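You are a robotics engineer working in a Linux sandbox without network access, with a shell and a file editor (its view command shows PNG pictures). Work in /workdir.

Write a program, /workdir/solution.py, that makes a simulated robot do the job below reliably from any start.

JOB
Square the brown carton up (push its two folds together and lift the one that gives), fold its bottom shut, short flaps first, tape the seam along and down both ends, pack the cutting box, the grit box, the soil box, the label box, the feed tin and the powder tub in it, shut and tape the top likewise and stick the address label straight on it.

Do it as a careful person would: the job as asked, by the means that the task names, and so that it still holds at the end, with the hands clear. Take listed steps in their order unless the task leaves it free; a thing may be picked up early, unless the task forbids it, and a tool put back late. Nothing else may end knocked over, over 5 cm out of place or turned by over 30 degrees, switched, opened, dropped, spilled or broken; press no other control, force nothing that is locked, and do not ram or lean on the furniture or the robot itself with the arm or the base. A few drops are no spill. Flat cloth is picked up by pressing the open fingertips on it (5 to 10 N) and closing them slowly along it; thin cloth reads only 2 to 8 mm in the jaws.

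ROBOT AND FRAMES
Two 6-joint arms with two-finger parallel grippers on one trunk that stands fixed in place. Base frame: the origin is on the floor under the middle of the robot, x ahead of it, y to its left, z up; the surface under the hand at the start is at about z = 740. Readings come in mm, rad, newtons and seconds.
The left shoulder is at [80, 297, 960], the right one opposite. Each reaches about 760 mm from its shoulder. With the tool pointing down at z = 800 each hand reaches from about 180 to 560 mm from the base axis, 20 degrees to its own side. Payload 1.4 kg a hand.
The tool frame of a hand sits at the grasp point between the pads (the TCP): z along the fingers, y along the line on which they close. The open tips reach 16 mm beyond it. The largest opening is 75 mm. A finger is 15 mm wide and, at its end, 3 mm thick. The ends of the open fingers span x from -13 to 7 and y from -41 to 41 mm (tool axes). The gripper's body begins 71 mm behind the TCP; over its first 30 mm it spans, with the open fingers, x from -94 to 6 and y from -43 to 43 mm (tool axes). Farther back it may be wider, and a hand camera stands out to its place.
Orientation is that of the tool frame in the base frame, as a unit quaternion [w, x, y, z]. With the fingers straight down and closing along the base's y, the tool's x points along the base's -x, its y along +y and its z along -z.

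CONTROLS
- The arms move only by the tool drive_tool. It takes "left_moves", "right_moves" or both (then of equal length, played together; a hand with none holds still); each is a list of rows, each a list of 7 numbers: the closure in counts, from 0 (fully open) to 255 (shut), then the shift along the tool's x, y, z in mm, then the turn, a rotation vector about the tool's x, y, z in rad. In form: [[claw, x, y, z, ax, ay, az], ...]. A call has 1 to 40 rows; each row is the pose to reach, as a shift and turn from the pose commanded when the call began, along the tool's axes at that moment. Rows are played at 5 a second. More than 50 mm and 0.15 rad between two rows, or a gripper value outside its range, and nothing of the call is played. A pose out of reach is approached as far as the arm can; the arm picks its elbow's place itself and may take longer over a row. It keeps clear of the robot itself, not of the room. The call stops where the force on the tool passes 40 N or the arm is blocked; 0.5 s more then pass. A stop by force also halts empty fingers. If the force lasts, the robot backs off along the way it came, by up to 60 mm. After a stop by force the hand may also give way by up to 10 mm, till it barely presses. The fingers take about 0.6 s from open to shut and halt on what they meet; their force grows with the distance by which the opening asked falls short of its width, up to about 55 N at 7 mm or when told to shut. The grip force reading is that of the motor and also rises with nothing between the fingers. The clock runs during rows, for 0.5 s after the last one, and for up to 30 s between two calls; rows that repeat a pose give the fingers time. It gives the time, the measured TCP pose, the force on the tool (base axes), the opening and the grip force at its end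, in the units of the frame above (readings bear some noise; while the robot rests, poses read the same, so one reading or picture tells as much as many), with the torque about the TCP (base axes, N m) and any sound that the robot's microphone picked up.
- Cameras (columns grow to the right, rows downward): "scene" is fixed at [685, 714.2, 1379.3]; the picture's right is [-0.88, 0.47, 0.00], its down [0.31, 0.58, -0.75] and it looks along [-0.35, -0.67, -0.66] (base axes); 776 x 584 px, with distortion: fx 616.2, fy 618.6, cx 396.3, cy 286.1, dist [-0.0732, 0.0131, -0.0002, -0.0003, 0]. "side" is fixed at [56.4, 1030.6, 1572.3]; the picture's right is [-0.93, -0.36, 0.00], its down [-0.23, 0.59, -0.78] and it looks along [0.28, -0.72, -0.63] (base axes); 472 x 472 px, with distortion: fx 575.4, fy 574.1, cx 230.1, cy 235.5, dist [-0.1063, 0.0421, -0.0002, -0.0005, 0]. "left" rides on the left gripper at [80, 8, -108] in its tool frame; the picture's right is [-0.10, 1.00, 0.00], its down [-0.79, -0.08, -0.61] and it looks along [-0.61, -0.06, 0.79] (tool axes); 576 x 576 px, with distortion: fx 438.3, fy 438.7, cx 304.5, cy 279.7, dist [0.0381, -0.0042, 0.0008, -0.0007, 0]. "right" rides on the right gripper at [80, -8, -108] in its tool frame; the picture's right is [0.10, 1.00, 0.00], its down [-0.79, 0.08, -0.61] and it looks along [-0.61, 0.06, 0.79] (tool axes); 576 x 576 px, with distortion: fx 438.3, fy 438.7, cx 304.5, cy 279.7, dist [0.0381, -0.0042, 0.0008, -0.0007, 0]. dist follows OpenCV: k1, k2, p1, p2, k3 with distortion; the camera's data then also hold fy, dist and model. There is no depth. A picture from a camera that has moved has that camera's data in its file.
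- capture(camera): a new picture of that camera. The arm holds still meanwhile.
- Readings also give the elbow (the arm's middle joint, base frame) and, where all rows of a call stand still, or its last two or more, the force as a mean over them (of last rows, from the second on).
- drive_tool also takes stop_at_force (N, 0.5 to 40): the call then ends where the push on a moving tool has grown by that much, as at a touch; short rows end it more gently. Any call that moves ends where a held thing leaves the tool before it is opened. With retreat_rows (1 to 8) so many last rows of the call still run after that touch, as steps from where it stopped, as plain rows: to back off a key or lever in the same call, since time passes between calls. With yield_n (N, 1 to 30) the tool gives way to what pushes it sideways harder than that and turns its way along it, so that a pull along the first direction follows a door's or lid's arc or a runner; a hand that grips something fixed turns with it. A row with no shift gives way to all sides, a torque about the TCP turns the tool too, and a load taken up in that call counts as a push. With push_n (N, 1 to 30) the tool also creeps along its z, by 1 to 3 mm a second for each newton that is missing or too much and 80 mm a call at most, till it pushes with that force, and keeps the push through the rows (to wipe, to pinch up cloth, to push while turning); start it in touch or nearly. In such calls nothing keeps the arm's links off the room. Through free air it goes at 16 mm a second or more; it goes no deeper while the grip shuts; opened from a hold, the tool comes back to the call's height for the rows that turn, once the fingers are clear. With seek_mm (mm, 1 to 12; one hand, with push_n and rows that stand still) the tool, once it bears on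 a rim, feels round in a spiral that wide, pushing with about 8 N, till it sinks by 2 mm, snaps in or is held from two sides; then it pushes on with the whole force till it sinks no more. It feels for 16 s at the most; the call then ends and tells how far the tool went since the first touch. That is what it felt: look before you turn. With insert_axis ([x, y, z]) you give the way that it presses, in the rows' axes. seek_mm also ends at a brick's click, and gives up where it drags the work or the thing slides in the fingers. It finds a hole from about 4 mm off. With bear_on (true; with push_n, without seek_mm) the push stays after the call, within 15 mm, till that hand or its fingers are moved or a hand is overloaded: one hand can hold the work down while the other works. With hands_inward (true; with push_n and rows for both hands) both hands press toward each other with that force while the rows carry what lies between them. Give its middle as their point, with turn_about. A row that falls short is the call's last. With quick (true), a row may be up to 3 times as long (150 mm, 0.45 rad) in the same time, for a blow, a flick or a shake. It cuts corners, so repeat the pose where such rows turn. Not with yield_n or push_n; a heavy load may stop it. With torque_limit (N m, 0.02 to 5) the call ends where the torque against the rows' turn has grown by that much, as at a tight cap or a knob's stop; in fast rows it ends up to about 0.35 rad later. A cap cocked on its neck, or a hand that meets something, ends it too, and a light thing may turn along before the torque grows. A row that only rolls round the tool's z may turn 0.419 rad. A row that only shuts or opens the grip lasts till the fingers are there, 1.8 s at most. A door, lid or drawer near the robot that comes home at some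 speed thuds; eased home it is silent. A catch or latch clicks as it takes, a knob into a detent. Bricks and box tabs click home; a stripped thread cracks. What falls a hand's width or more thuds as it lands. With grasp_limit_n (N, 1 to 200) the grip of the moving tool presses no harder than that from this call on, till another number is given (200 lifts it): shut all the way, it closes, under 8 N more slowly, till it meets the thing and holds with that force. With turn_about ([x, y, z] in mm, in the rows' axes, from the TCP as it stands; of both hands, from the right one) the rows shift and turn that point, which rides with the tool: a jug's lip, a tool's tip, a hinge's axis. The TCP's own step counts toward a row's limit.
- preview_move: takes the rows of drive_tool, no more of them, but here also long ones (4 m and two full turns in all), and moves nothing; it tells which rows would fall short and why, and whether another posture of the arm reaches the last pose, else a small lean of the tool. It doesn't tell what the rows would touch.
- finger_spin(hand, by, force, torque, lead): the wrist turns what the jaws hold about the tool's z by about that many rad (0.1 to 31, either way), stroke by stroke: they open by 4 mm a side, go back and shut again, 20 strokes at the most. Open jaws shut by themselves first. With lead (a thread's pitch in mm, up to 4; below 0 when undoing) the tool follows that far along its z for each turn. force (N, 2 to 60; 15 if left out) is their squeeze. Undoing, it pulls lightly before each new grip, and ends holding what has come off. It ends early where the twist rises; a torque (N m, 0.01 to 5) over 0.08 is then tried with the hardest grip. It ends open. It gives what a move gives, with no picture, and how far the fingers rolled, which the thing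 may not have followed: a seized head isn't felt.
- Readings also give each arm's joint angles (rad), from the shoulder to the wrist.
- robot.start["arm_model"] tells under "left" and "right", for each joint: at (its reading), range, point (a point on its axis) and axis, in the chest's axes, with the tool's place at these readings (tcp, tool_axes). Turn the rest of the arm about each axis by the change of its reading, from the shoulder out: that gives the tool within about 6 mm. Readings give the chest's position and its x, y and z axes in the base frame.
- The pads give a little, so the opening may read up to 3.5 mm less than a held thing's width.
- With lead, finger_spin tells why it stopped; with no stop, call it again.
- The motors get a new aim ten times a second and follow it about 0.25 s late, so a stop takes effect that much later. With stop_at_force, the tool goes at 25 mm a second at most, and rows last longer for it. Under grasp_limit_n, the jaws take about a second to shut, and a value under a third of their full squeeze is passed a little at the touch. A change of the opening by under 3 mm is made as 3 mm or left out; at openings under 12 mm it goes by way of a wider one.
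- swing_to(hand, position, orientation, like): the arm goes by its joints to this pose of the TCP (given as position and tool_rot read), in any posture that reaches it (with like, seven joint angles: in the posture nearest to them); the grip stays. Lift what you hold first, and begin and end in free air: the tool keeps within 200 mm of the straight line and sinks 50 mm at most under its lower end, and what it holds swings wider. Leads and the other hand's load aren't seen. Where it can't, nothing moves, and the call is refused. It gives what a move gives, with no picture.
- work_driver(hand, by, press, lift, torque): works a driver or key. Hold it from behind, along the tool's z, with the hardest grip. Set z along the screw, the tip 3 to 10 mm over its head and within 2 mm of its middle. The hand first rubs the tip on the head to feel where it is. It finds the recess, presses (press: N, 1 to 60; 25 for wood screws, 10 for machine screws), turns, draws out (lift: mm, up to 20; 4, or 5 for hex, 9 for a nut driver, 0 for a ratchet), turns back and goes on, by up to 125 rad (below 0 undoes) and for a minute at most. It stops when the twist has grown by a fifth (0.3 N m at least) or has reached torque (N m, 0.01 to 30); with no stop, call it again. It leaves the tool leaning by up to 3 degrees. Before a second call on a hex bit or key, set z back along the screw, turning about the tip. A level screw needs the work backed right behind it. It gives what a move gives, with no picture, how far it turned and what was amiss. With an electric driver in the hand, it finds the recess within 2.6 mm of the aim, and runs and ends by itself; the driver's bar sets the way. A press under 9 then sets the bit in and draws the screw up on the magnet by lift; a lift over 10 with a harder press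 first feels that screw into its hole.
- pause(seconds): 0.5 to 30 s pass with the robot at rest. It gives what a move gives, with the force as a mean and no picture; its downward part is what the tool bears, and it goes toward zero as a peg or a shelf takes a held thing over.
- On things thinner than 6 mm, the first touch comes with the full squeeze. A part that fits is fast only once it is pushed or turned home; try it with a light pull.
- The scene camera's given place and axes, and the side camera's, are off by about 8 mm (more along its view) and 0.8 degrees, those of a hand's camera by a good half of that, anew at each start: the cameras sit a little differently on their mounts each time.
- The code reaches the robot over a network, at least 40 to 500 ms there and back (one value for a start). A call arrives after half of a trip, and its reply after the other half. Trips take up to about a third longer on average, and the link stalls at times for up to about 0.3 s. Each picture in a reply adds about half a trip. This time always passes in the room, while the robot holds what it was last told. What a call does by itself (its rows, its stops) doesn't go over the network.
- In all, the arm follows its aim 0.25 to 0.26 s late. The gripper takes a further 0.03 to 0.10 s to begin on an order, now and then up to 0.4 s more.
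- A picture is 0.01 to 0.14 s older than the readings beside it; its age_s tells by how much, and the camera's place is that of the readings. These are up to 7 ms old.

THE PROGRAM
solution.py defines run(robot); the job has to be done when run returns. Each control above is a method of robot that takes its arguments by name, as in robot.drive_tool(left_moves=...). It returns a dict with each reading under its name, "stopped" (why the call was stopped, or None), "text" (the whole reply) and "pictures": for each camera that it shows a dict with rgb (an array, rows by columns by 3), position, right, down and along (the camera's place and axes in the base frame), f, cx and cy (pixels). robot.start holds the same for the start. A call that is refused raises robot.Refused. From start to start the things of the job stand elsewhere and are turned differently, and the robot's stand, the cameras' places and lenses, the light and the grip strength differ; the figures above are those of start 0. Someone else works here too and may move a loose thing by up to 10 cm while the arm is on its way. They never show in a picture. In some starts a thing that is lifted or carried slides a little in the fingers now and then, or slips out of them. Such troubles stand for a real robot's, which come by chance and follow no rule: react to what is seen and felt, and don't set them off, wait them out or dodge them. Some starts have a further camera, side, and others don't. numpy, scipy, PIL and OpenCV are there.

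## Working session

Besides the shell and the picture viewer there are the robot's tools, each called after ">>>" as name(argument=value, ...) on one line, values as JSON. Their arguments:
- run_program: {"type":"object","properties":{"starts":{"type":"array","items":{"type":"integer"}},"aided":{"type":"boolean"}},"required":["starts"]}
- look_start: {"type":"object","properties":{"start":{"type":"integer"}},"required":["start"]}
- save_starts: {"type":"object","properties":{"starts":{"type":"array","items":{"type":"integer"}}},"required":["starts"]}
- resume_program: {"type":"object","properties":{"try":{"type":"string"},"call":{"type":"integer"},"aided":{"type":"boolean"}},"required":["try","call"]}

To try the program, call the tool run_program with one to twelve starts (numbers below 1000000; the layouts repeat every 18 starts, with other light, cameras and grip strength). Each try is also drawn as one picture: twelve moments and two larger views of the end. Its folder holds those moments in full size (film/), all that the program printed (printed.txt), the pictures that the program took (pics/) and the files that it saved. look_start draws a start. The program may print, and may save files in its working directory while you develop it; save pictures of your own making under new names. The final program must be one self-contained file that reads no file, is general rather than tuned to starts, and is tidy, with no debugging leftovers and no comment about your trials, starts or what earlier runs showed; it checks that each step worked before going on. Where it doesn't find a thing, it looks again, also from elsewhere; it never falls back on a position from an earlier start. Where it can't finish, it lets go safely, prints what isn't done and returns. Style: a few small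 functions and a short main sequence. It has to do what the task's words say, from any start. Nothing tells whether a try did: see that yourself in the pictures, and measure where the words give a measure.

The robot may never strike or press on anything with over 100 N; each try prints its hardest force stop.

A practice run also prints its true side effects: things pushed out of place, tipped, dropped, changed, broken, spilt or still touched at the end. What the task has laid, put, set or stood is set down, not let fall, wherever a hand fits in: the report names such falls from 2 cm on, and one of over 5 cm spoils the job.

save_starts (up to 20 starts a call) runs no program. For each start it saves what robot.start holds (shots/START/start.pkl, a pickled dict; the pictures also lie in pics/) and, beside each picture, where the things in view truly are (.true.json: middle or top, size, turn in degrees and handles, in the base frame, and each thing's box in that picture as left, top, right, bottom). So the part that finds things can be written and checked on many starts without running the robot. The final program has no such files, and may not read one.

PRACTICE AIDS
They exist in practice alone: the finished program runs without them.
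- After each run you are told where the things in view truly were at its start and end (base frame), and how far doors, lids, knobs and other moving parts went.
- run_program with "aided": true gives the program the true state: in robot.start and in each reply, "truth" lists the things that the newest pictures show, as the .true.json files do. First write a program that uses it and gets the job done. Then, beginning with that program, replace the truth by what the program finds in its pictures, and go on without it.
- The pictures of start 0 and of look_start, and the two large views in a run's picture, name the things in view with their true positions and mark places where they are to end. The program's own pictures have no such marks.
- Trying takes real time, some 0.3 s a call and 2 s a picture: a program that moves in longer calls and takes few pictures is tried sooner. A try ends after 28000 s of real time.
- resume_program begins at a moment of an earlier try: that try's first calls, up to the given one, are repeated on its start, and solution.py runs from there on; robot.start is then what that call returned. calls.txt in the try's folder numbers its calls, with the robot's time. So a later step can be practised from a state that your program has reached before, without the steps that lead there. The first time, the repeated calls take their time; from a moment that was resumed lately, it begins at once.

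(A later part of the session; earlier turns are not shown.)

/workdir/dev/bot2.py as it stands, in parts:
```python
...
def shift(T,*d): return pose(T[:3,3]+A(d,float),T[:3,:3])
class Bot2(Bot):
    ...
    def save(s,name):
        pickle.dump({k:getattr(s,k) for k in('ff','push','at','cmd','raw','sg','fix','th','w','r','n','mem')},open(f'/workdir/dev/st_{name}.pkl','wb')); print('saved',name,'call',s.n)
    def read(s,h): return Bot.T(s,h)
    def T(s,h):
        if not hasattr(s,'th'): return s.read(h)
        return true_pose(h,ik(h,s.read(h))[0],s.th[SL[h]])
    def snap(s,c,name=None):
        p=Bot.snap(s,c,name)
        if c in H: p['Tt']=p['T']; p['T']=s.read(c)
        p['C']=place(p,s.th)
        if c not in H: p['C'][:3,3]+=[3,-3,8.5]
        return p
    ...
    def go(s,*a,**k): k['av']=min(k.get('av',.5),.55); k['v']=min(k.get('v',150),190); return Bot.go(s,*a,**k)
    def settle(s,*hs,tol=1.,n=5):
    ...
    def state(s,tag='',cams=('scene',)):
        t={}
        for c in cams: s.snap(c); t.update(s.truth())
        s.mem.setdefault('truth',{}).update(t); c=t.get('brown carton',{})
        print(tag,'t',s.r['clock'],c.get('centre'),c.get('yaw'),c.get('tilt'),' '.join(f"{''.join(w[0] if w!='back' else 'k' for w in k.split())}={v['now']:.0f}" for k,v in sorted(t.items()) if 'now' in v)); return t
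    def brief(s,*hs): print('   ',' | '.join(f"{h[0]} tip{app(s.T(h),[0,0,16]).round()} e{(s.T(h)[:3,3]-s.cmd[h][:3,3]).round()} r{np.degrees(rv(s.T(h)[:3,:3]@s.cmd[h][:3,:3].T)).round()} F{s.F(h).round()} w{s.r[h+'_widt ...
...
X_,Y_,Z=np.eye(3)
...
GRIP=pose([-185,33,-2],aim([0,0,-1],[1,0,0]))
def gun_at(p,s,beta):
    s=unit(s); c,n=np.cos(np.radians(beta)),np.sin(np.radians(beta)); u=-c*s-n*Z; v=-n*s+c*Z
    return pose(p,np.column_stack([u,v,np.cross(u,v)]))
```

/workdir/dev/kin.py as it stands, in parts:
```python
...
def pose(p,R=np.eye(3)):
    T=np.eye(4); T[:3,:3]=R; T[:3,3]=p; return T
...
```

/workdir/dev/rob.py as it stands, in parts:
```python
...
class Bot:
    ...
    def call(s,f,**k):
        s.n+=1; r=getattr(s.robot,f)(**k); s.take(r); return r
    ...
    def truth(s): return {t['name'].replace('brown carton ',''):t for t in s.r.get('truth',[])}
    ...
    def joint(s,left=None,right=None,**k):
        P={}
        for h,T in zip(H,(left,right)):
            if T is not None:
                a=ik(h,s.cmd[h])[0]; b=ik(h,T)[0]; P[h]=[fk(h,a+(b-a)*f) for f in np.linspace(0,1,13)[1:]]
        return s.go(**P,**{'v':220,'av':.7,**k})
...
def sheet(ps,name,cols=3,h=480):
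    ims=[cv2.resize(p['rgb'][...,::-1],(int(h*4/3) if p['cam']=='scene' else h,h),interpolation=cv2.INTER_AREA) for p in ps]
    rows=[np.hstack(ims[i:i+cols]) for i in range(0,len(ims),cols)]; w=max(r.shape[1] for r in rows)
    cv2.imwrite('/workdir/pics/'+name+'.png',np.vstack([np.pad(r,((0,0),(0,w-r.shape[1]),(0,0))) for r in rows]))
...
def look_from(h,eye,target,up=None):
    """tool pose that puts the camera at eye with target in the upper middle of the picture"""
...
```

View /workdir/pics/a.png

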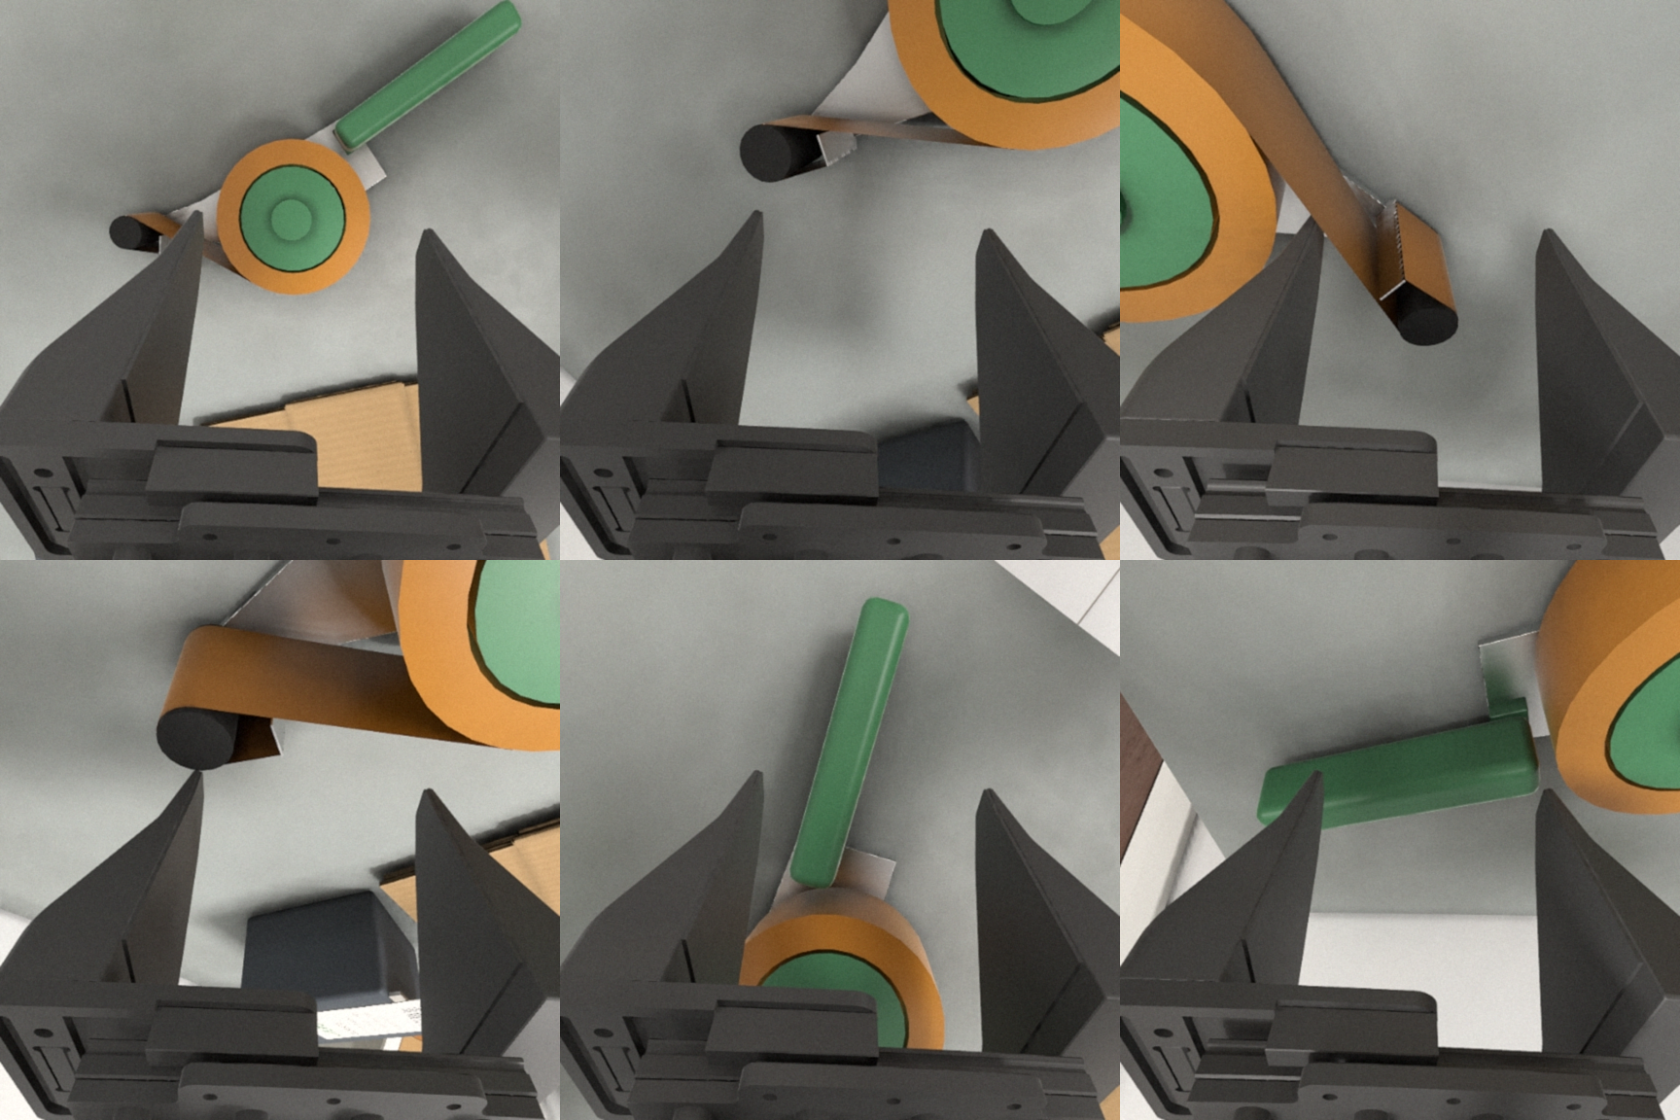

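```bash
cd /workdir/dev; cat > exp.py <<'E'
from bot2 import *
def run(robot):
    b=Bot2(robot,state='g'); h='right'
    def gun(tag):
        b.call('pause',seconds=.6); G=b.T(h)@inv(GRIP); print(tag,G[:3,3],'w',G[:3,2].round(2).tolist(),'F',A(b.r['right_mean force']),np.round(b.r['right_ft_torque'],2).tolist(),b.truth().get('brown carton',{}).get('centre'))
    b.joint(left=look_from('left',[470,20,930],[425,-190,750]))
    P=inv(GRIP)[:3,3]; b.at[h]=P; b.push[h]=4*Z
    def to(y,z,F=0,be=80,**k): b.push[h]=(4-F)*Z; b.go(right=gun_at([425,y,z],Y_,be)@GRIP,**{'v':40,**k})
    to(-240,790); b.settle(h); gun('air'); b.snap('left')
    to(-240,765); gun('touch'); to(-240,765,16,hold=10); gun('press');b.snap('left')
    for y in (-230,-200): to(y,765,16,v=20); gun(y)
    b.snap('left')
    to(-200,765,0,hold=2); to(-190,800); gun('up'); b.snap('left')
    to(-190,800,be=50); b.settle(h); to(-190,765,be=50);to(-190,765,12,be=50,hold=5); gun('press'); b.snap('left')
    to(-140,765,12,be=50,v=20); gun('roll'); to(-140,765,0,be=50); to(-130,810,be=50); gun('up'); b.snap('left')
    b.snap('scene'); print(b.r['truth']); sheet(b.log[:6],'a',3,560)
E
rm -f log.txt
```

```text
(no output)
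```

>>> resume_program(try="025_start0", call=16, aided=true)

```text
start 0: the program ran to its end; ended at 55 s after 21 calls; force stops 0; side effects: pk gun is still touched; picture: runs/027_start0/film.png
truly, at the start (base frame, mm): brown carton middle [429.0, 21.0, 742.0], turned -90.0 degrees; cutting box middle [272.0, 385.0, 760.0], turned 95.0 degrees; brown carton inside top [384.0, 21.0, 828.0], turned -90.0 degrees; grit box middle [316.0, 240.0, 759.0], turned 174.0 degrees; soil box middle [412.0, 363.0, 760.0], turned -18.0 degrees; label box middle [443.0, 209.0, 752.0], turned 26.0 degrees; feed tin middle [526.0, 367.0, 759.0], turned 14.0 degrees; powder tub middle [561.0, 184.0, 760.0], turned 93.0 degrees; address label middle [611.0, -191.0, 815.0], turned -98.0 degrees; brown carton front bottom flap middle [335.0, 22.0, 742.0], turned to 0.0 degrees (shut 90.0, open 0.0); brown carton left bottom flap middle [339.0, 57.0, 749.0], turned to 0.0 degrees (shut 90.0, open 0.0); brown carton back bottom flap middle [334.0, -148.0, 752.0], turned to 0.0 degrees (shut 90.0, open 0.0); brown carton left wall middle [429.0, 56.0, 749.0], turned to 2.0 degrees (shut 90.0, open 0.0); brown carton back wall middle [428.0, -149.0, 752.0], turned to 178.0 degrees (shut 90.0, open 0.0); brown carton left top flap middle [519.0, 56.0, 749.0], turned to 0.0 degrees (shut 90.0, open 0.0); brown carton front top flap middle [523.0, 21.0, 742.0], turned to 0.0 degrees (shut 90.0, open 0.0)
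truly, at the end (base frame, mm): brown carton middle [429.0, 21.0, 742.0], turned -90.0 degrees; cutting box middle [272.0, 385.0, 760.0], turned 95.0 degrees; brown carton inside top [385.0, 21.0, 828.0], turned -90.0 degrees; grit box middle [316.0, 240.0, 759.0], turned 174.0 degrees; soil box middle [412.0, 363.0, 760.0], turned -18.0 degrees; label box middle [443.0, 209.0, 752.0], turned 26.0 degrees; feed tin middle [526.0, 367.0, 759.0], turned 14.0 degrees; powder tub middle [561.0, 184.0, 760.0], turned 93.0 degrees; address label middle [611.0, -191.0, 815.0], turned -98.0 degrees; green tape gun middle [416.0, -202.0, 939.0], turned -88.0 degrees; brown carton back wall middle [428.0, -149.0, 752.0], turned to 178.0 degrees (shut 90.0, open 0.0); brown carton back top flap middle [522.0, -149.0, 752.0], turned to 0.0 degrees (shut 90.0, open 0.0); brown carton back bottom flap middle [334.0, -148.0, 752.0], turned to 0.0 degrees (shut 90.0, open 0.0); brown carton front top flap middle [523.0, 21.0, 742.0], turned to -0.0 degrees (shut 90.0, open 0.0); brown carton left wall middle [429.0, 56.0, 749.0], turned to 2.0 degrees (shut 90.0, open 0.0); brown carton front bottom flap middle [335.0, 22.0, 742.0], turned to -0.0 degrees (shut 90.0, open 0.0)
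truly, parts that move: brown carton front bottom flap turns from 90 (shut) to 0 (open) degrees: 0 at the start, 0 to 0 on the way, -0 at the end; brown carton left bottom flap turns from 90 (shut) to 0 (open) degrees: 0 at the start, 0 to 0 on the way, 0 at the end; brown carton back bottom flap turns from 90 (shut) to 0 (open) degrees: 0 at the start, 0 to 0 on the way, 0 at the end; brown carton left wall turns from 90 (shut) to 0 (open) degrees: 2 at the start, 2 to 2 on the way, 2 at the end; brown carton back wall turns from 90 (shut) to 0 (open) degrees: 178 at the start, 178 to 178 on the way, 178 at the end; brown carton left top flap turns from 90 (shut) to 0 (open) degrees: 0 at the start, 0 to 0 on the way, 0 at the end; brown carton front top flap turns from 90 (shut) to 0 (open) degrees: 0 at the start, 0 to 0 on the way, -0 at the end; brown carton back top flap turns from 90 (shut) to 0 (open) degrees: 0 at the start, 0 to 0 on the way, 0 at the end
```

```bash
cd /workdir/dev; cut -c1-400 log.txt
```

```text
air [ 425.9 -239.3  789.8] w [-1.0, -0.0, -0.0] F [-0.1  0.9 -1.8] [0.12, 0.05, -0.09] [429.0, 21.0, 742.0]
touch [ 424.2 -239.1  764.6] w [-1.0, -0.01, 0.0] F [ 0.1  0.2 -0.9] [0.12, 0.05, 0.01] [429.0, 21.0, 745.0]
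  > ['stopped in row 11 (right hand): the arm was blocked; the commanded pose is now the measured one']
press [ 423.5 -238.6  762.9] w [-1.0, -0.01, -0.01] F [ 0.1 -0.6 -1.1] [0.09, -0.02, 0.02] [429.0, 21.0, 746.0]
-230 [ 417.2 -239.6  759.9] w [-1.0, 0.01, 0.03] F [-0.1 -1.9 10.5] [-0.02, 0.09, 0.06] [429.0, 21.0, 746.0]
-200 [ 419.4 -228.   760.7] w [-1.0, 0.03, 0.03] F [-0.5 -3.7 13.3] [-0.54, 0.16, 0.12] [429.0, 21.0, 746.0]
up [ 421.9 -194.5  796. ] w [-1.0, -0.01, 0.02] F [ 0.2 -1.  -6.6] [0.13, -0.07, -0.01] [429.0, 21.0, 742.0]
  > ['right hand out of reach, approached as far as the arm can: row 5 (row 5: the arm would meet the other arm; short by 4.0 mm and 0.017 rad)']
Traceback (most recent call last):
  File "solution.py", line 6, in run
    import exp; exp.run(robot)
                ~~~~~~~^^^^^^^
  File "/workdir/dev/exp.py", line 14, in run
    to(-190,800,be=50); b.settle(h); to(-190,765,be=50);to(-190,765,12,be=50,hold=5); gun('press'); b.snap('left')
                        ~~~~~~~~^^^
  File "/workdir/dev/bot2.py", line 60, in settle
    s.play(rows)
    ~~~~~~^^^^^^
  File "/workdir/dev/bot2.py", line 42, in play
    r=s.call('drive_tool',**mv,**k)
  File "/workdir/dev/rob.py", line 17, in call
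    s.n+=1; r=getattr(s.robot,f)(**k); s.take(r); return r
              ~~~~~~~~~~~~~~~~~~^^^^^
Refused: row 1 steps farther than a row can; nothing moved
```

View /workdir/pics/a.png

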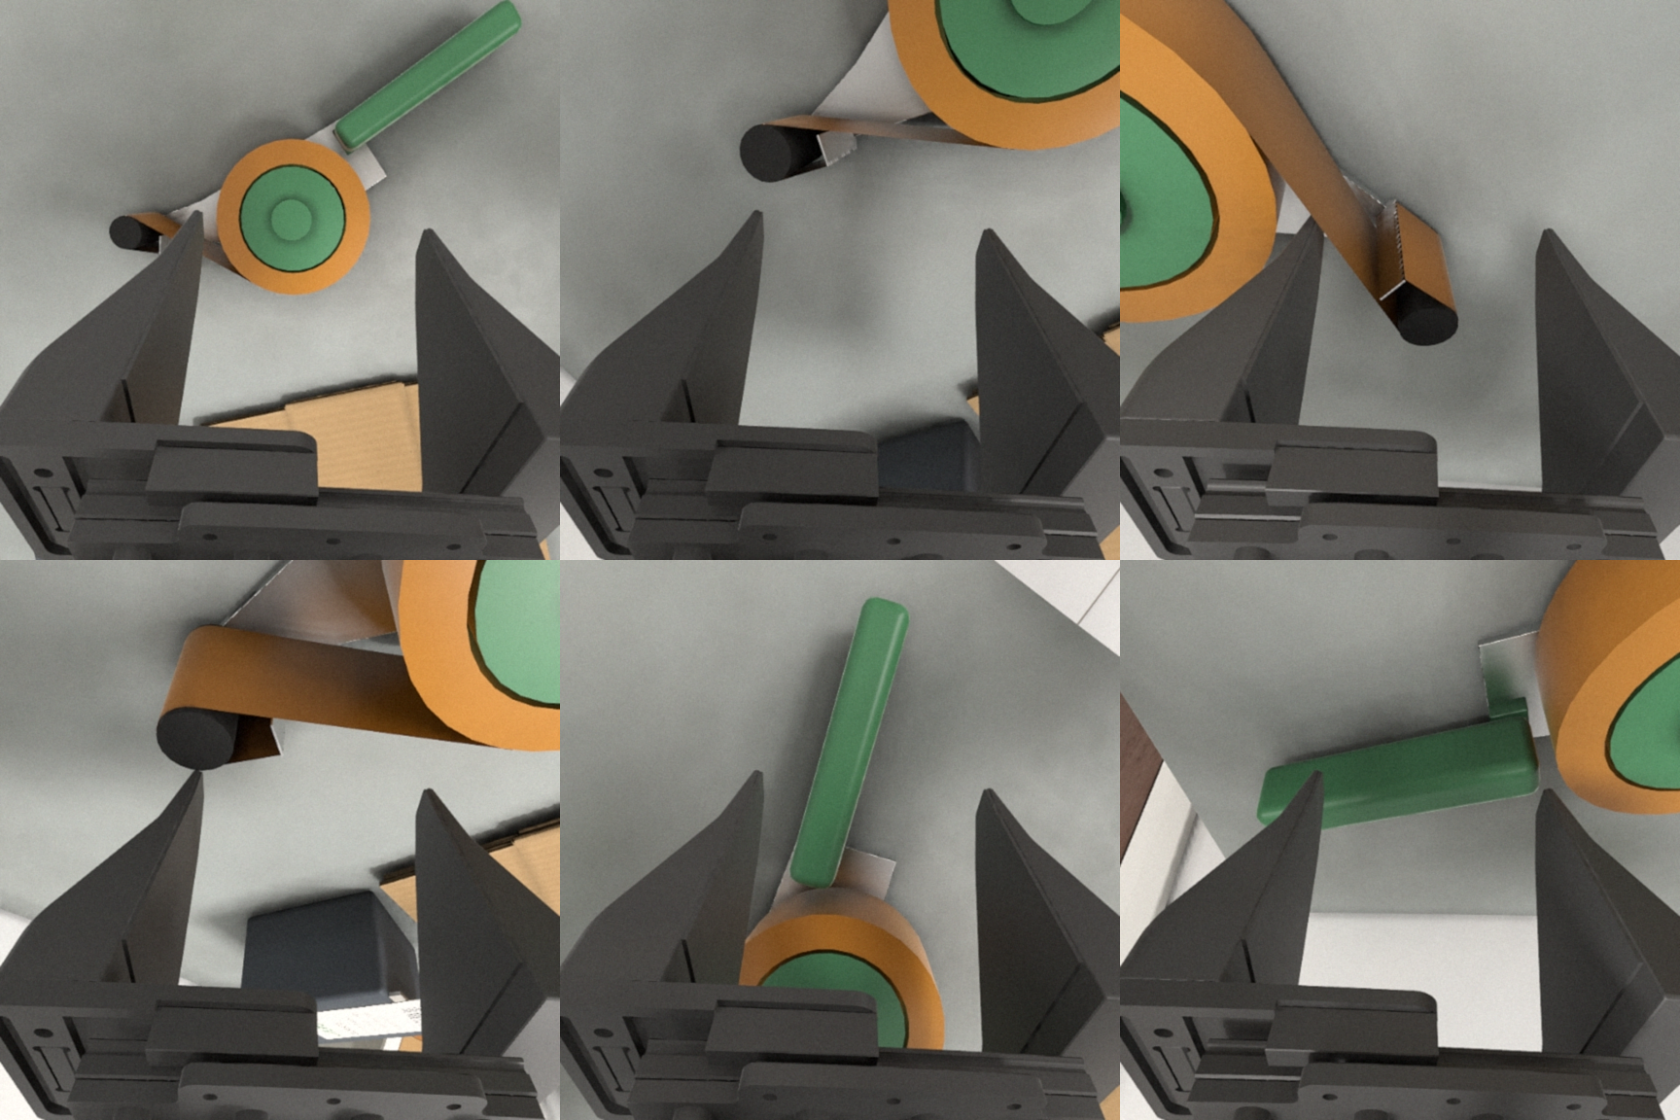

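```bash
cd /workdir; ls runs/027_start0/pics; cat > dev/sh.py <<'E'
import sys,glob,cv2,numpy as np
# sh.py run pattern [cols] [h] [first] [last]
a=sys.argv; fs=sorted(glob.glob(f'/workdir/runs/{a[1]}*/pics/*{a[2]}*.png')); cols=int(a[3]) if len(a)>3 else 4; h=int(a[4]) if len(a)>4 else 400
if len(a)>5: fs=fs[int(a[5]):int(a[6]) if len(a)>6 else None]
ims=[cv2.imread(f) for f in fs]; ims=[cv2.resize(i,(i.shape[1]*h//i.shape[0],h),interpolation=cv2.INTER_AREA) for i in ims]
rows=[np.hstack(ims[i:i+cols]) for i in range(0,len(ims),cols)]; w=max(r.shape[1] for r in rows)
cv2.imwrite('/workdir/pics/a.png',np.vstack([np.pad(r,((0,0),(0,w-r.shape[1]),(0,0))) for r in rows])); print(len(fs))
E
python dev/sh.py 027 left 4 400 -4
```

```text
021_side.json
021_side.png
027_left.json
027_left.png
033_left.json
033_left.png
039_left.json
039_left.png
044_left.json
044_left.png
4
```

View /workdir/pics/a.png

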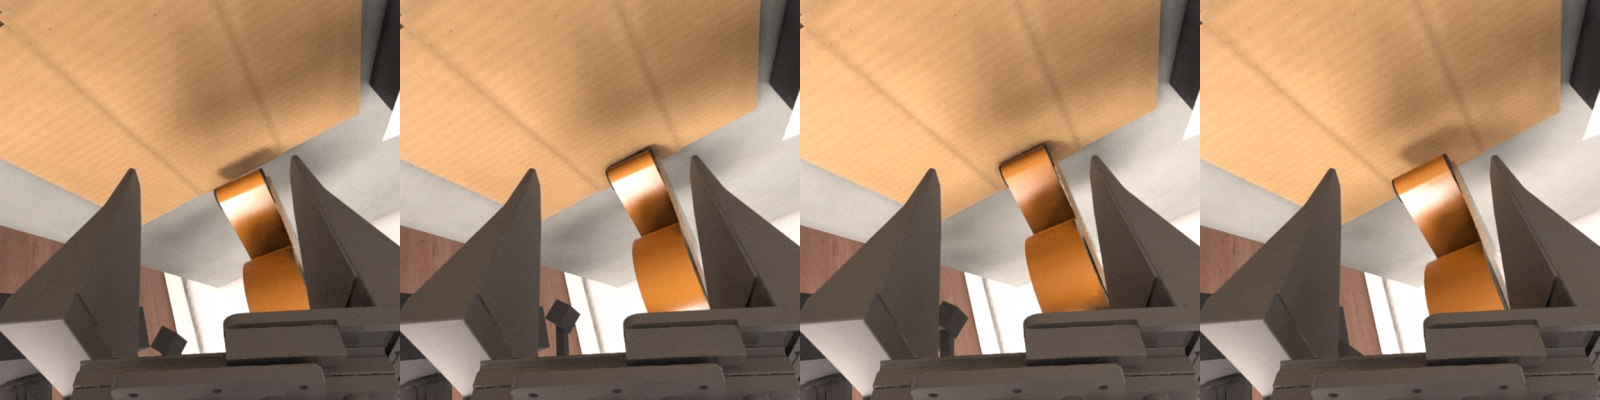

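```bash
cd /workdir/dev; cat > exp.py <<'E'
from bot2 import *
def run(robot):
    b=Bot2(robot,state='g'); h='right'
    def gun(tag):
        b.call('pause',seconds=.5); G=b.T(h)@inv(GRIP); print(tag,G[:3,3],'F',A(b.r['right_mean force']),np.round(b.r['right_ft_torque'],2).tolist(),b.truth().get('brown carton',{}).get('centre'))
    b.joint(left=pose([330,330,960],DOWN))
    P=inv(GRIP)[:3,3]; b.at[h]=P; b.push[h]=4*Z
    def to(x,y,z,F=0,be=80,s=Y_,**k): b.push[h]=(4-F)*Z; b.go(right=gun_at([x,y,z],s,be)@GRIP,**{'v':40,**k})
    to(525,-200,810,v=100); b.settle(h); gun('air')
    to(525,-200,765); gun('touch'); to(525,-200,765,9,hold=2); gun('press')
    for y in (-170,-120,-80): to(525,y,765,9,v=30); gun(y)
    to(525,-80,765,0,hold=2); to(525,-70,800); gun('up'); b.snap('scene'); b.snap('side')
    to(430,-30,800,be=60,v=80); gun('air'); to(430,0,765,be=60); to(430,0,765,9,be=60,hold=2); gun('press')
    for y in (30,70): to(430,y,765,9,be=60,v=30); gun(y)
    to(430,70,765,0,be=60); to(430,70,820,be=60); gun('up'); b.snap('scene'); b.snap('side')
    cv2.imwrite('/workdir/pics/a.png',np.hstack([cv2.resize(p['rgb'][100:380,150:450,::-1] if p['cam']=='scene' else p['rgb'][60:340,100:400,::-1],None,fx=1.4,fy=1.4) for p in b.log]))
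E
rm -f log.txt ../pics/a.png
```

```text
(no output)
```

>>> resume_program(try="025_start0", call=16)

```text
start 0: the program ran to its end; ended at 73 s after 37 calls; force stops 0; side effects: pk gun is still touched; picture: runs/028_start0/film.png
truly, at the start (base frame, mm): brown carton middle [429.0, 21.0, 742.0], turned -90.0 degrees; cutting box middle [272.0, 385.0, 760.0], turned 95.0 degrees; brown carton inside top [384.0, 21.0, 828.0], turned -90.0 degrees; grit box middle [316.0, 240.0, 759.0], turned 174.0 degrees; soil box middle [412.0, 363.0, 760.0], turned -18.0 degrees; label box middle [443.0, 209.0, 752.0], turned 26.0 degrees; feed tin middle [526.0, 367.0, 759.0], turned 14.0 degrees; powder tub middle [561.0, 184.0, 760.0], turned 93.0 degrees; address label middle [611.0, -191.0, 815.0], turned -98.0 degrees; brown carton front bottom flap middle [335.0, 22.0, 742.0], turned to 0.0 degrees (shut 90.0, open 0.0); brown carton left bottom flap middle [339.0, 57.0, 749.0], turned to 0.0 degrees (shut 90.0, open 0.0); brown carton back bottom flap middle [334.0, -148.0, 752.0], turned to 0.0 degrees (shut 90.0, open 0.0); brown carton left wall middle [429.0, 56.0, 749.0], turned to 2.0 degrees (shut 90.0, open 0.0); brown carton back wall middle [428.0, -149.0, 752.0], turned to 178.0 degrees (shut 90.0, open 0.0); brown carton left top flap middle [519.0, 56.0, 749.0], turned to 0.0 degrees (shut 90.0, open 0.0); brown carton front top flap middle [523.0, 21.0, 742.0], turned to 0.0 degrees (shut 90.0, open 0.0)
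truly, at the end (base frame, mm): brown carton middle [429.0, 21.0, 742.0], turned -90.0 degrees; cutting box middle [272.0, 385.0, 760.0], turned 95.0 degrees; brown carton inside top [384.0, 21.0, 828.0], turned -90.0 degrees; grit box middle [316.0, 240.0, 759.0], turned 174.0 degrees; soil box middle [412.0, 363.0, 760.0], turned -18.0 degrees; label box middle [443.0, 209.0, 752.0], turned 26.0 degrees; feed tin middle [526.0, 367.0, 759.0], turned 14.0 degrees; powder tub middle [561.0, 184.0, 760.0], turned 93.0 degrees; address label middle [611.0, -191.0, 815.0], turned -98.0 degrees; green tape gun middle [423.0, 93.0, 959.0], turned -87.0 degrees; brown carton left wall middle [429.0, 56.0, 749.0], turned to 2.0 degrees (shut 90.0, open 0.0); brown carton left bottom flap middle [339.0, 57.0, 749.0], turned to 0.0 degrees (shut 90.0, open 0.0); brown carton left top flap middle [519.0, 56.0, 749.0], turned to 0.0 degrees (shut 90.0, open 0.0); brown carton front bottom flap middle [335.0, 22.0, 742.0], turned to 0.0 degrees (shut 90.0, open 0.0); brown carton front top flap middle [523.0, 21.0, 742.0], turned to 0.1 degrees (shut 90.0, open 0.0); leaflet middle [712.0, 126.0, 873.0], turned -89.0 degrees
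truly, parts that move: brown carton front bottom flap turns from 90 (shut) to 0 (open) degrees: 0 at the start, 0 to 0 on the way, 0 at the end; brown carton left bottom flap turns from 90 (shut) to 0 (open) degrees: 0 at the start, 0 to 0 on the way, 0 at the end; brown carton back bottom flap turns from 90 (shut) to 0 (open) degrees: 0 at the start, 0 to 0 on the way, 0 at the end; brown carton left wall turns from 90 (shut) to 0 (open) degrees: 2 at the start, 2 to 2 on the way, 2 at the end; brown carton back wall turns from 90 (shut) to 0 (open) degrees: 178 at the start, 178 to 178 on the way, 178 at the end; brown carton left top flap turns from 90 (shut) to 0 (open) degrees: 0 at the start, 0 to 0 on the way, 0 at the end; brown carton front top flap turns from 90 (shut) to 0 (open) degrees: 0 at the start, 0 to 0.1 on the way, 0.1 at the end; brown carton back top flap turns from 90 (shut) to 0 (open) degrees: 0 at the start, 0 to 0.4 on the way, 0.4 at the end
```

```bash
cd /workdir/dev; cut -c1-400 log.txt
```

```text
air [ 522.4 -200.5  807.3] F [-4.5 -0.5 -2.4] [0.23, 0.55, -0.02] [429.0, 21.0, 742.0]
touch [ 522.1 -204.1  762.5] F [-0.8  0.5 -1.2] [0.13, 0.16, -0.01] [429.0, 21.0, 742.0]
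press [ 520.5 -205.4  759.6] F [-2.4  0.1  6.9] [0.15, 0.47, -0.02] [429.0, 21.0, 742.0]
-170 [ 520.5 -189.   760.3] F [-1.2 -2.4  5.1] [-0.11, 0.06, 0.01] [429.0, 21.0, 742.0]
-120 [ 522.9 -140.   762.4] F [-1.1 -2.7  5.6] [-0.18, -0.01, 0.09] [429.0, 21.0, 742.0]
-80 [524.1 -96.1 763.9] F [-1.  -2.3  5.6] [-0.15, 0.02, 0.13] [429.0, 21.0, 742.0]
up [525.1 -75.8 796.5] F [-0.  -0.5 -6.4] [0.15, -0.01, 0.02] [429.0, 21.0, 742.0]
air [427.3 -36.7 798.8] F [-1.3 -2.9 -3. ] [0.23, -0.02, 0.01] [429.0, 21.0, 742.0]
press [429.1  -4.  766.4] F [-1.1 -3.3  5.8] [-0.43, 0.03, 0.04] [429.0, 21.0, 742.0]
30 [428.   18.3 765.6] F [-1.  -3.4  6.1] [-0.52, 0.01, 0.11] [429.0, 21.0, 742.0]
70 [427.2  54.2 764.3] F [-0.9 -4.1  5.3] [-0.5, -0.01, 0.12] [429.0, 21.0, 742.0]
up [427.5  61.5 815.2] F [ 0.1 -0.2 -5.9] [0.22, -0.01, -0.01] [429.0, 21.0, 742.0]
```

View /workdir/pics/a.png

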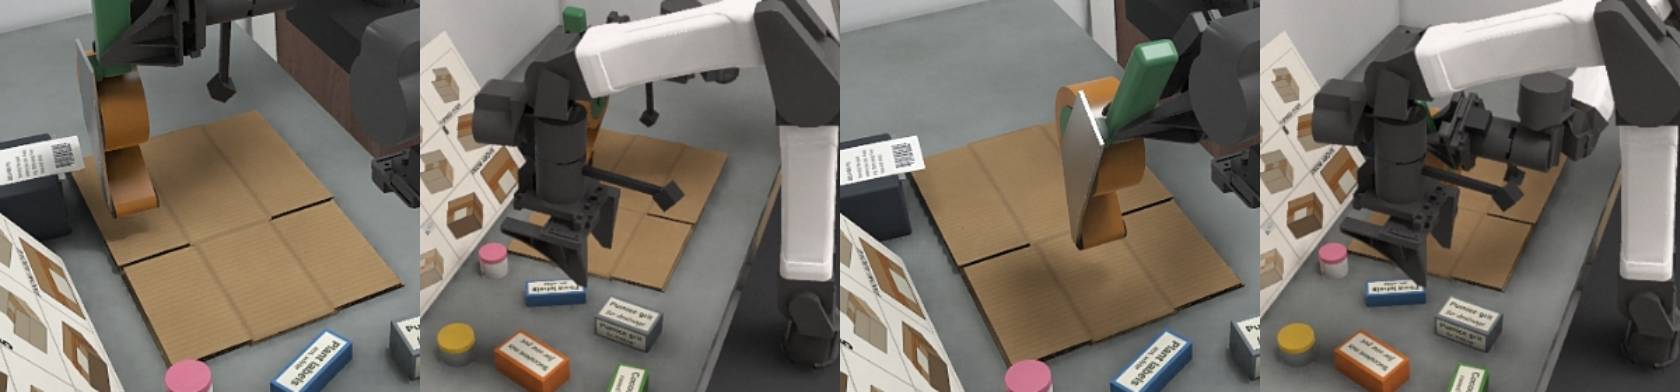

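```bash
cd /workdir/dev; python - <<'E'
import re
s=open('bot2.py').read()
s=s.replace("""            r=s.call('drive_tool',**mv,**k)
            for h,e in end""","""            for h in mv:
                D=[np.zeros(6)]+[A(x[1:]) for x in mv[h+'' if 0 else h]]
                for a,c in zip(D,D[1:]):
                    if np.linalg.norm((c-a)[:3])>49 or np.linalg.norm(rv(rot(a[3:]).T@rot(c[3:])))>.148: k['quick']=True; print('  quick')
            r=s.call('drive_tool',**mv,**k)
            for h,e in end""")
s+='''
def carton(b,cams=('scene','side'),tag=''):
    t=b.state(tag,cams); c=b.mem['truth']['brown carton']; return t
'''
open('bot2.py','w').write(s)
E
cat > exp.py <<'E'
from bot2 import *
def run(robot):
    b=Bot2(robot,state='d'); b.brief(); print(b.push,b.cmd['left'].round(2),b.cmd['right'].round(2)); b.state('d')
    b.call('pause',seconds=25); b.state('held')
    T=b.cmd['left']
    def at(t): return shift(T,0,-170*(np.cos(np.radians(t))-np.cos(np.radians(135))),170*(np.sin(np.radians(t))-np.sin(np.radians(135))))
    b.push['left']=-4*Z; b.go(left=[at(t) for t in range(130,84,-5)],v=60); b.brief('left'); b.state('85')
    b.push['left']=0*Z; b.go(left=[shift(b.cmd['left'],0,-15,10),shift(b.cmd['left'],0,-15,50)],v=40); t=b.state('free',('scene','side'))
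    b.call('pause',seconds=10); t=b.state('later',('scene','side')); b.save('e')
    for k,v in t.items():
        if 'flap' in k or 'wall' in k or 'carton' in k or 'inside' in k: print(k,{x:y for x,y in v.items() if x in('centre','pivot','axis','yaw','top')})
    sheet(b.log[-2:],'a',2,400)
E
rm -f log.txt ../pics/a.png
```

```text
(no output)
```

>>> resume_program(try="022_start0", call=81, aided=true)

```text
start 0: the program ran to its end; ended at 122 s after 11 calls; force stops 0; side effects: none; picture: runs/029_start0/film.png
truly, at the start (base frame, mm): brown carton middle [429.0, 21.0, 742.0], turned -90.0 degrees; cutting box middle [272.0, 385.0, 760.0], turned 95.0 degrees; brown carton inside top [384.0, 21.0, 828.0], turned -90.0 degrees; grit box middle [316.0, 240.0, 759.0], turned 174.0 degrees; soil box middle [412.0, 363.0, 760.0], turned -18.0 degrees; label box middle [443.0, 209.0, 752.0], turned 26.0 degrees; feed tin middle [526.0, 367.0, 759.0], turned 14.0 degrees; powder tub middle [561.0, 184.0, 760.0], turned 93.0 degrees; address label middle [611.0, -191.0, 815.0], turned -98.0 degrees; brown carton front bottom flap middle [335.0, 22.0, 742.0], turned to 0.0 degrees (shut 90.0, open 0.0); brown carton left bottom flap middle [339.0, 57.0, 749.0], turned to 0.0 degrees (shut 90.0, open 0.0); brown carton back bottom flap middle [334.0, -148.0, 752.0], turned to 0.0 degrees (shut 90.0, open 0.0); brown carton left wall middle [429.0, 56.0, 749.0], turned to 2.0 degrees (shut 90.0, open 0.0); brown carton back wall middle [428.0, -149.0, 752.0], turned to 178.0 degrees (shut 90.0, open 0.0); brown carton left top flap middle [519.0, 56.0, 749.0], turned to 0.0 degrees (shut 90.0, open 0.0); brown carton front top flap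 middle [523.0, 21.0, 742.0], turned to 0.0 degrees (shut 90.0, open 0.0)
truly, at the end (base frame, mm): cutting box middle [272.0, 385.0, 760.0], turned 95.0 degrees; brown carton inside top [359.0, -174.0, 828.0], turned -96.0 degrees; grit box middle [316.0, 240.0, 759.0], turned 174.0 degrees; soil box middle [412.0, 363.0, 760.0], turned -18.0 degrees; label box middle [444.0, 210.0, 752.0], turned 26.0 degrees; feed tin middle [526.0, 367.0, 759.0], turned 14.0 degrees; powder tub middle [561.0, 184.0, 760.0], turned 93.0 degrees; address label middle [611.0, -191.0, 815.0], turned -98.0 degrees; brown carton left wall middle [418.0, -51.0, 828.0], turned to 94.3 degrees (shut 90.0, open 0.0); brown carton back wall middle [405.0, -165.0, 915.0], turned to 85.7 degrees (shut 90.0, open 0.0); brown carton right wall middle [391.0, -293.0, 829.0], turned to 94.3 degrees (shut 90.0, open 0.0); brown carton left top flap middle [507.0, -61.0, 828.0], turned to -0.0 degrees (shut 90.0, open 0.0); brown carton left bottom flap middle [328.0, -41.0, 828.0], turned to -0.0 degrees (shut 90.0, open 0.0); brown carton right top flap middle [481.0, -303.0, 828.0], turned to 0.0 degrees (shut 90.0, open 0.0); brown carton back top flap middle [498.0, -176.0, 915.0], turned to 0.2 degrees (shut 90.0, open 0.0); brown carton back bottom flap middle [312.0, -155.0, 915.0], turned to 0.0 degrees (shut 90.0, open 0.0)
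truly, parts that move: brown carton front bottom flap turns from 90 (shut) to 0 (open) degrees: 0 at the start, 0 to 0 on the way, 0 at the end; brown carton left bottom flap turns from 90 (shut) to 0 (open) degrees: 0 at the start, 0 to 0 on the way, -0 at the end; brown carton back bottom flap turns from 90 (shut) to 0 (open) degrees: 0 at the start, 0 to 0 on the way, 0 at the end; brown carton left wall turns from 90 (shut) to 0 (open) degrees: 2 at the start, 2 to 135 on the way, 94.3 at the end; brown carton back wall turns from 90 (shut) to 0 (open) degrees: 178 at the start, 45 to 178 on the way, 85.7 at the end; brown carton left top flap turns from 90 (shut) to 0 (open) degrees: 0 at the start, 0 to 0 on the way, -0 at the end; brown carton front top flap turns from 90 (shut) to 0 (open) degrees: 0 at the start, 0 to 0 on the way, 0 at the end; brown carton right wall turns from 90 (shut) to 0 (open) degrees: 92.7 at the start, 92.7 to 135 on the way, 94.3 at the end
```

```bash
cd /workdir/dev; cut -c1-400 log.txt
```

```text
    l tip[416. 101. 823.] e[ -6.  -2. -10.] r[ 1.  2. -0.] F[-3.  2.  0.] w0 | r tip[ 413. -291.  949.] e[ 1. -1. -1.] r[-1. -0.  0.] F[-2.  2. -0.] w0
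{'left': array([-0.1, -2.1, -5.4])} [[ -1.    0.    0.  422.5]
 [  0.    1.   -0.3 106.2]
 [  0.   -0.3  -1.  849. ]
 [  0.    0.    0.    1. ]] [[  -0.     1.    -0.   411.8]
 [   0.8    0.     0.6 -299. ]
 [   0.6    0.    -0.8  963.2]
 [   0.     0.     0.     1. ]]
d t 79.5 [408.0, -103.0, 808.0] -93.0 34 kbf=0 ktf=0 kw=45 lbf=0 ltf=0 lw=135 rtf=-0 rw=135
held t 105.6 [409.0, -102.0, 810.0] -93.0 34 kbf=0 ktf=0 kw=45 lbf=-0 ltf=-0 lw=135 rtf=0 rw=135
    l tip[420. -25. 874.] e[-3.  7. -8.] r[ 2.  1. -0.] F[-6.  5.  0.] w0
85 t 109.0 [404.0, -177.0, 742.0] -96.0 0 kbf=0 ktf=0 kw=48 lbf=-0 ltf=-0 lw=132 rtf=0 rw=132
REACH left [422.5 -43.8 948.1] [-36.5  64.9  13.8  92.3 -12.  -37.4] -0.07
free t 111.3 [404.0, -178.0, 742.0] -96.0 0 kbf=0 ktf=0 kw=85 lbf=-0 ltf=-0 lw=95 rbf=0 rtf=0 rw=95
later t 122.2 None None None kbf=0 ktf=0 kw=86 lbf=-0 ltf=-0 lw=94 rbf=0 rtf=0 rw=94
saved e call 92
left wall {'centre': [418.0, -51.0, 828.0], 'axis': [-0.99, 0.11, 0.0], 'pivot': [418.0, -46.0, 913.0]}
back wall {'centre': [405.0, -165.0, 915.0], 'axis': [-0.99, 0.11, 0.0], 'pivot': [392.0, -285.0, 913.0]}
right wall {'centre': [391.0, -293.0, 829.0], 'axis': [-0.99, 0.11, 0.0], 'pivot': [391.0, -298.0, 743.0]}
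left top flap {'centre': [507.0, -61.0, 828.0], 'axis': [-0.01, -0.08, -1.0], 'pivot': [464.0, -56.0, 828.0]}
left bottom flap {'centre': [328.0, -41.0, 828.0], 'axis': [0.01, 0.08, 1.0], 'pivot': [371.0, -46.0, 828.0]}
right top flap {'centre': [481.0, -303.0, 828.0], 'axis': [0.01, 0.08, 1.0], 'pivot': [438.0, -298.0, 828.0]}
back top flap {'centre': [498.0, -176.0, 915.0], 'axis': [0.11, 0.99, 0.0], 'pivot': [455.0, -171.0, 915.0]}
back bottom flap {'centre': [312.0, -155.0, 915.0], 'axis': [-0.11, -0.99, 0.0], 'pivot': [355.0, -160.0, 915.0]}
right bottom flap {'centre': [302.0, -283.0, 828.0], 'axis': [-0.01, -0.08, -1.0], 'pivot': [345.0, -288.0, 828.0]}
inside {'top': [359.0, -174.0, 828.0], 'yaw': -96.0}
```

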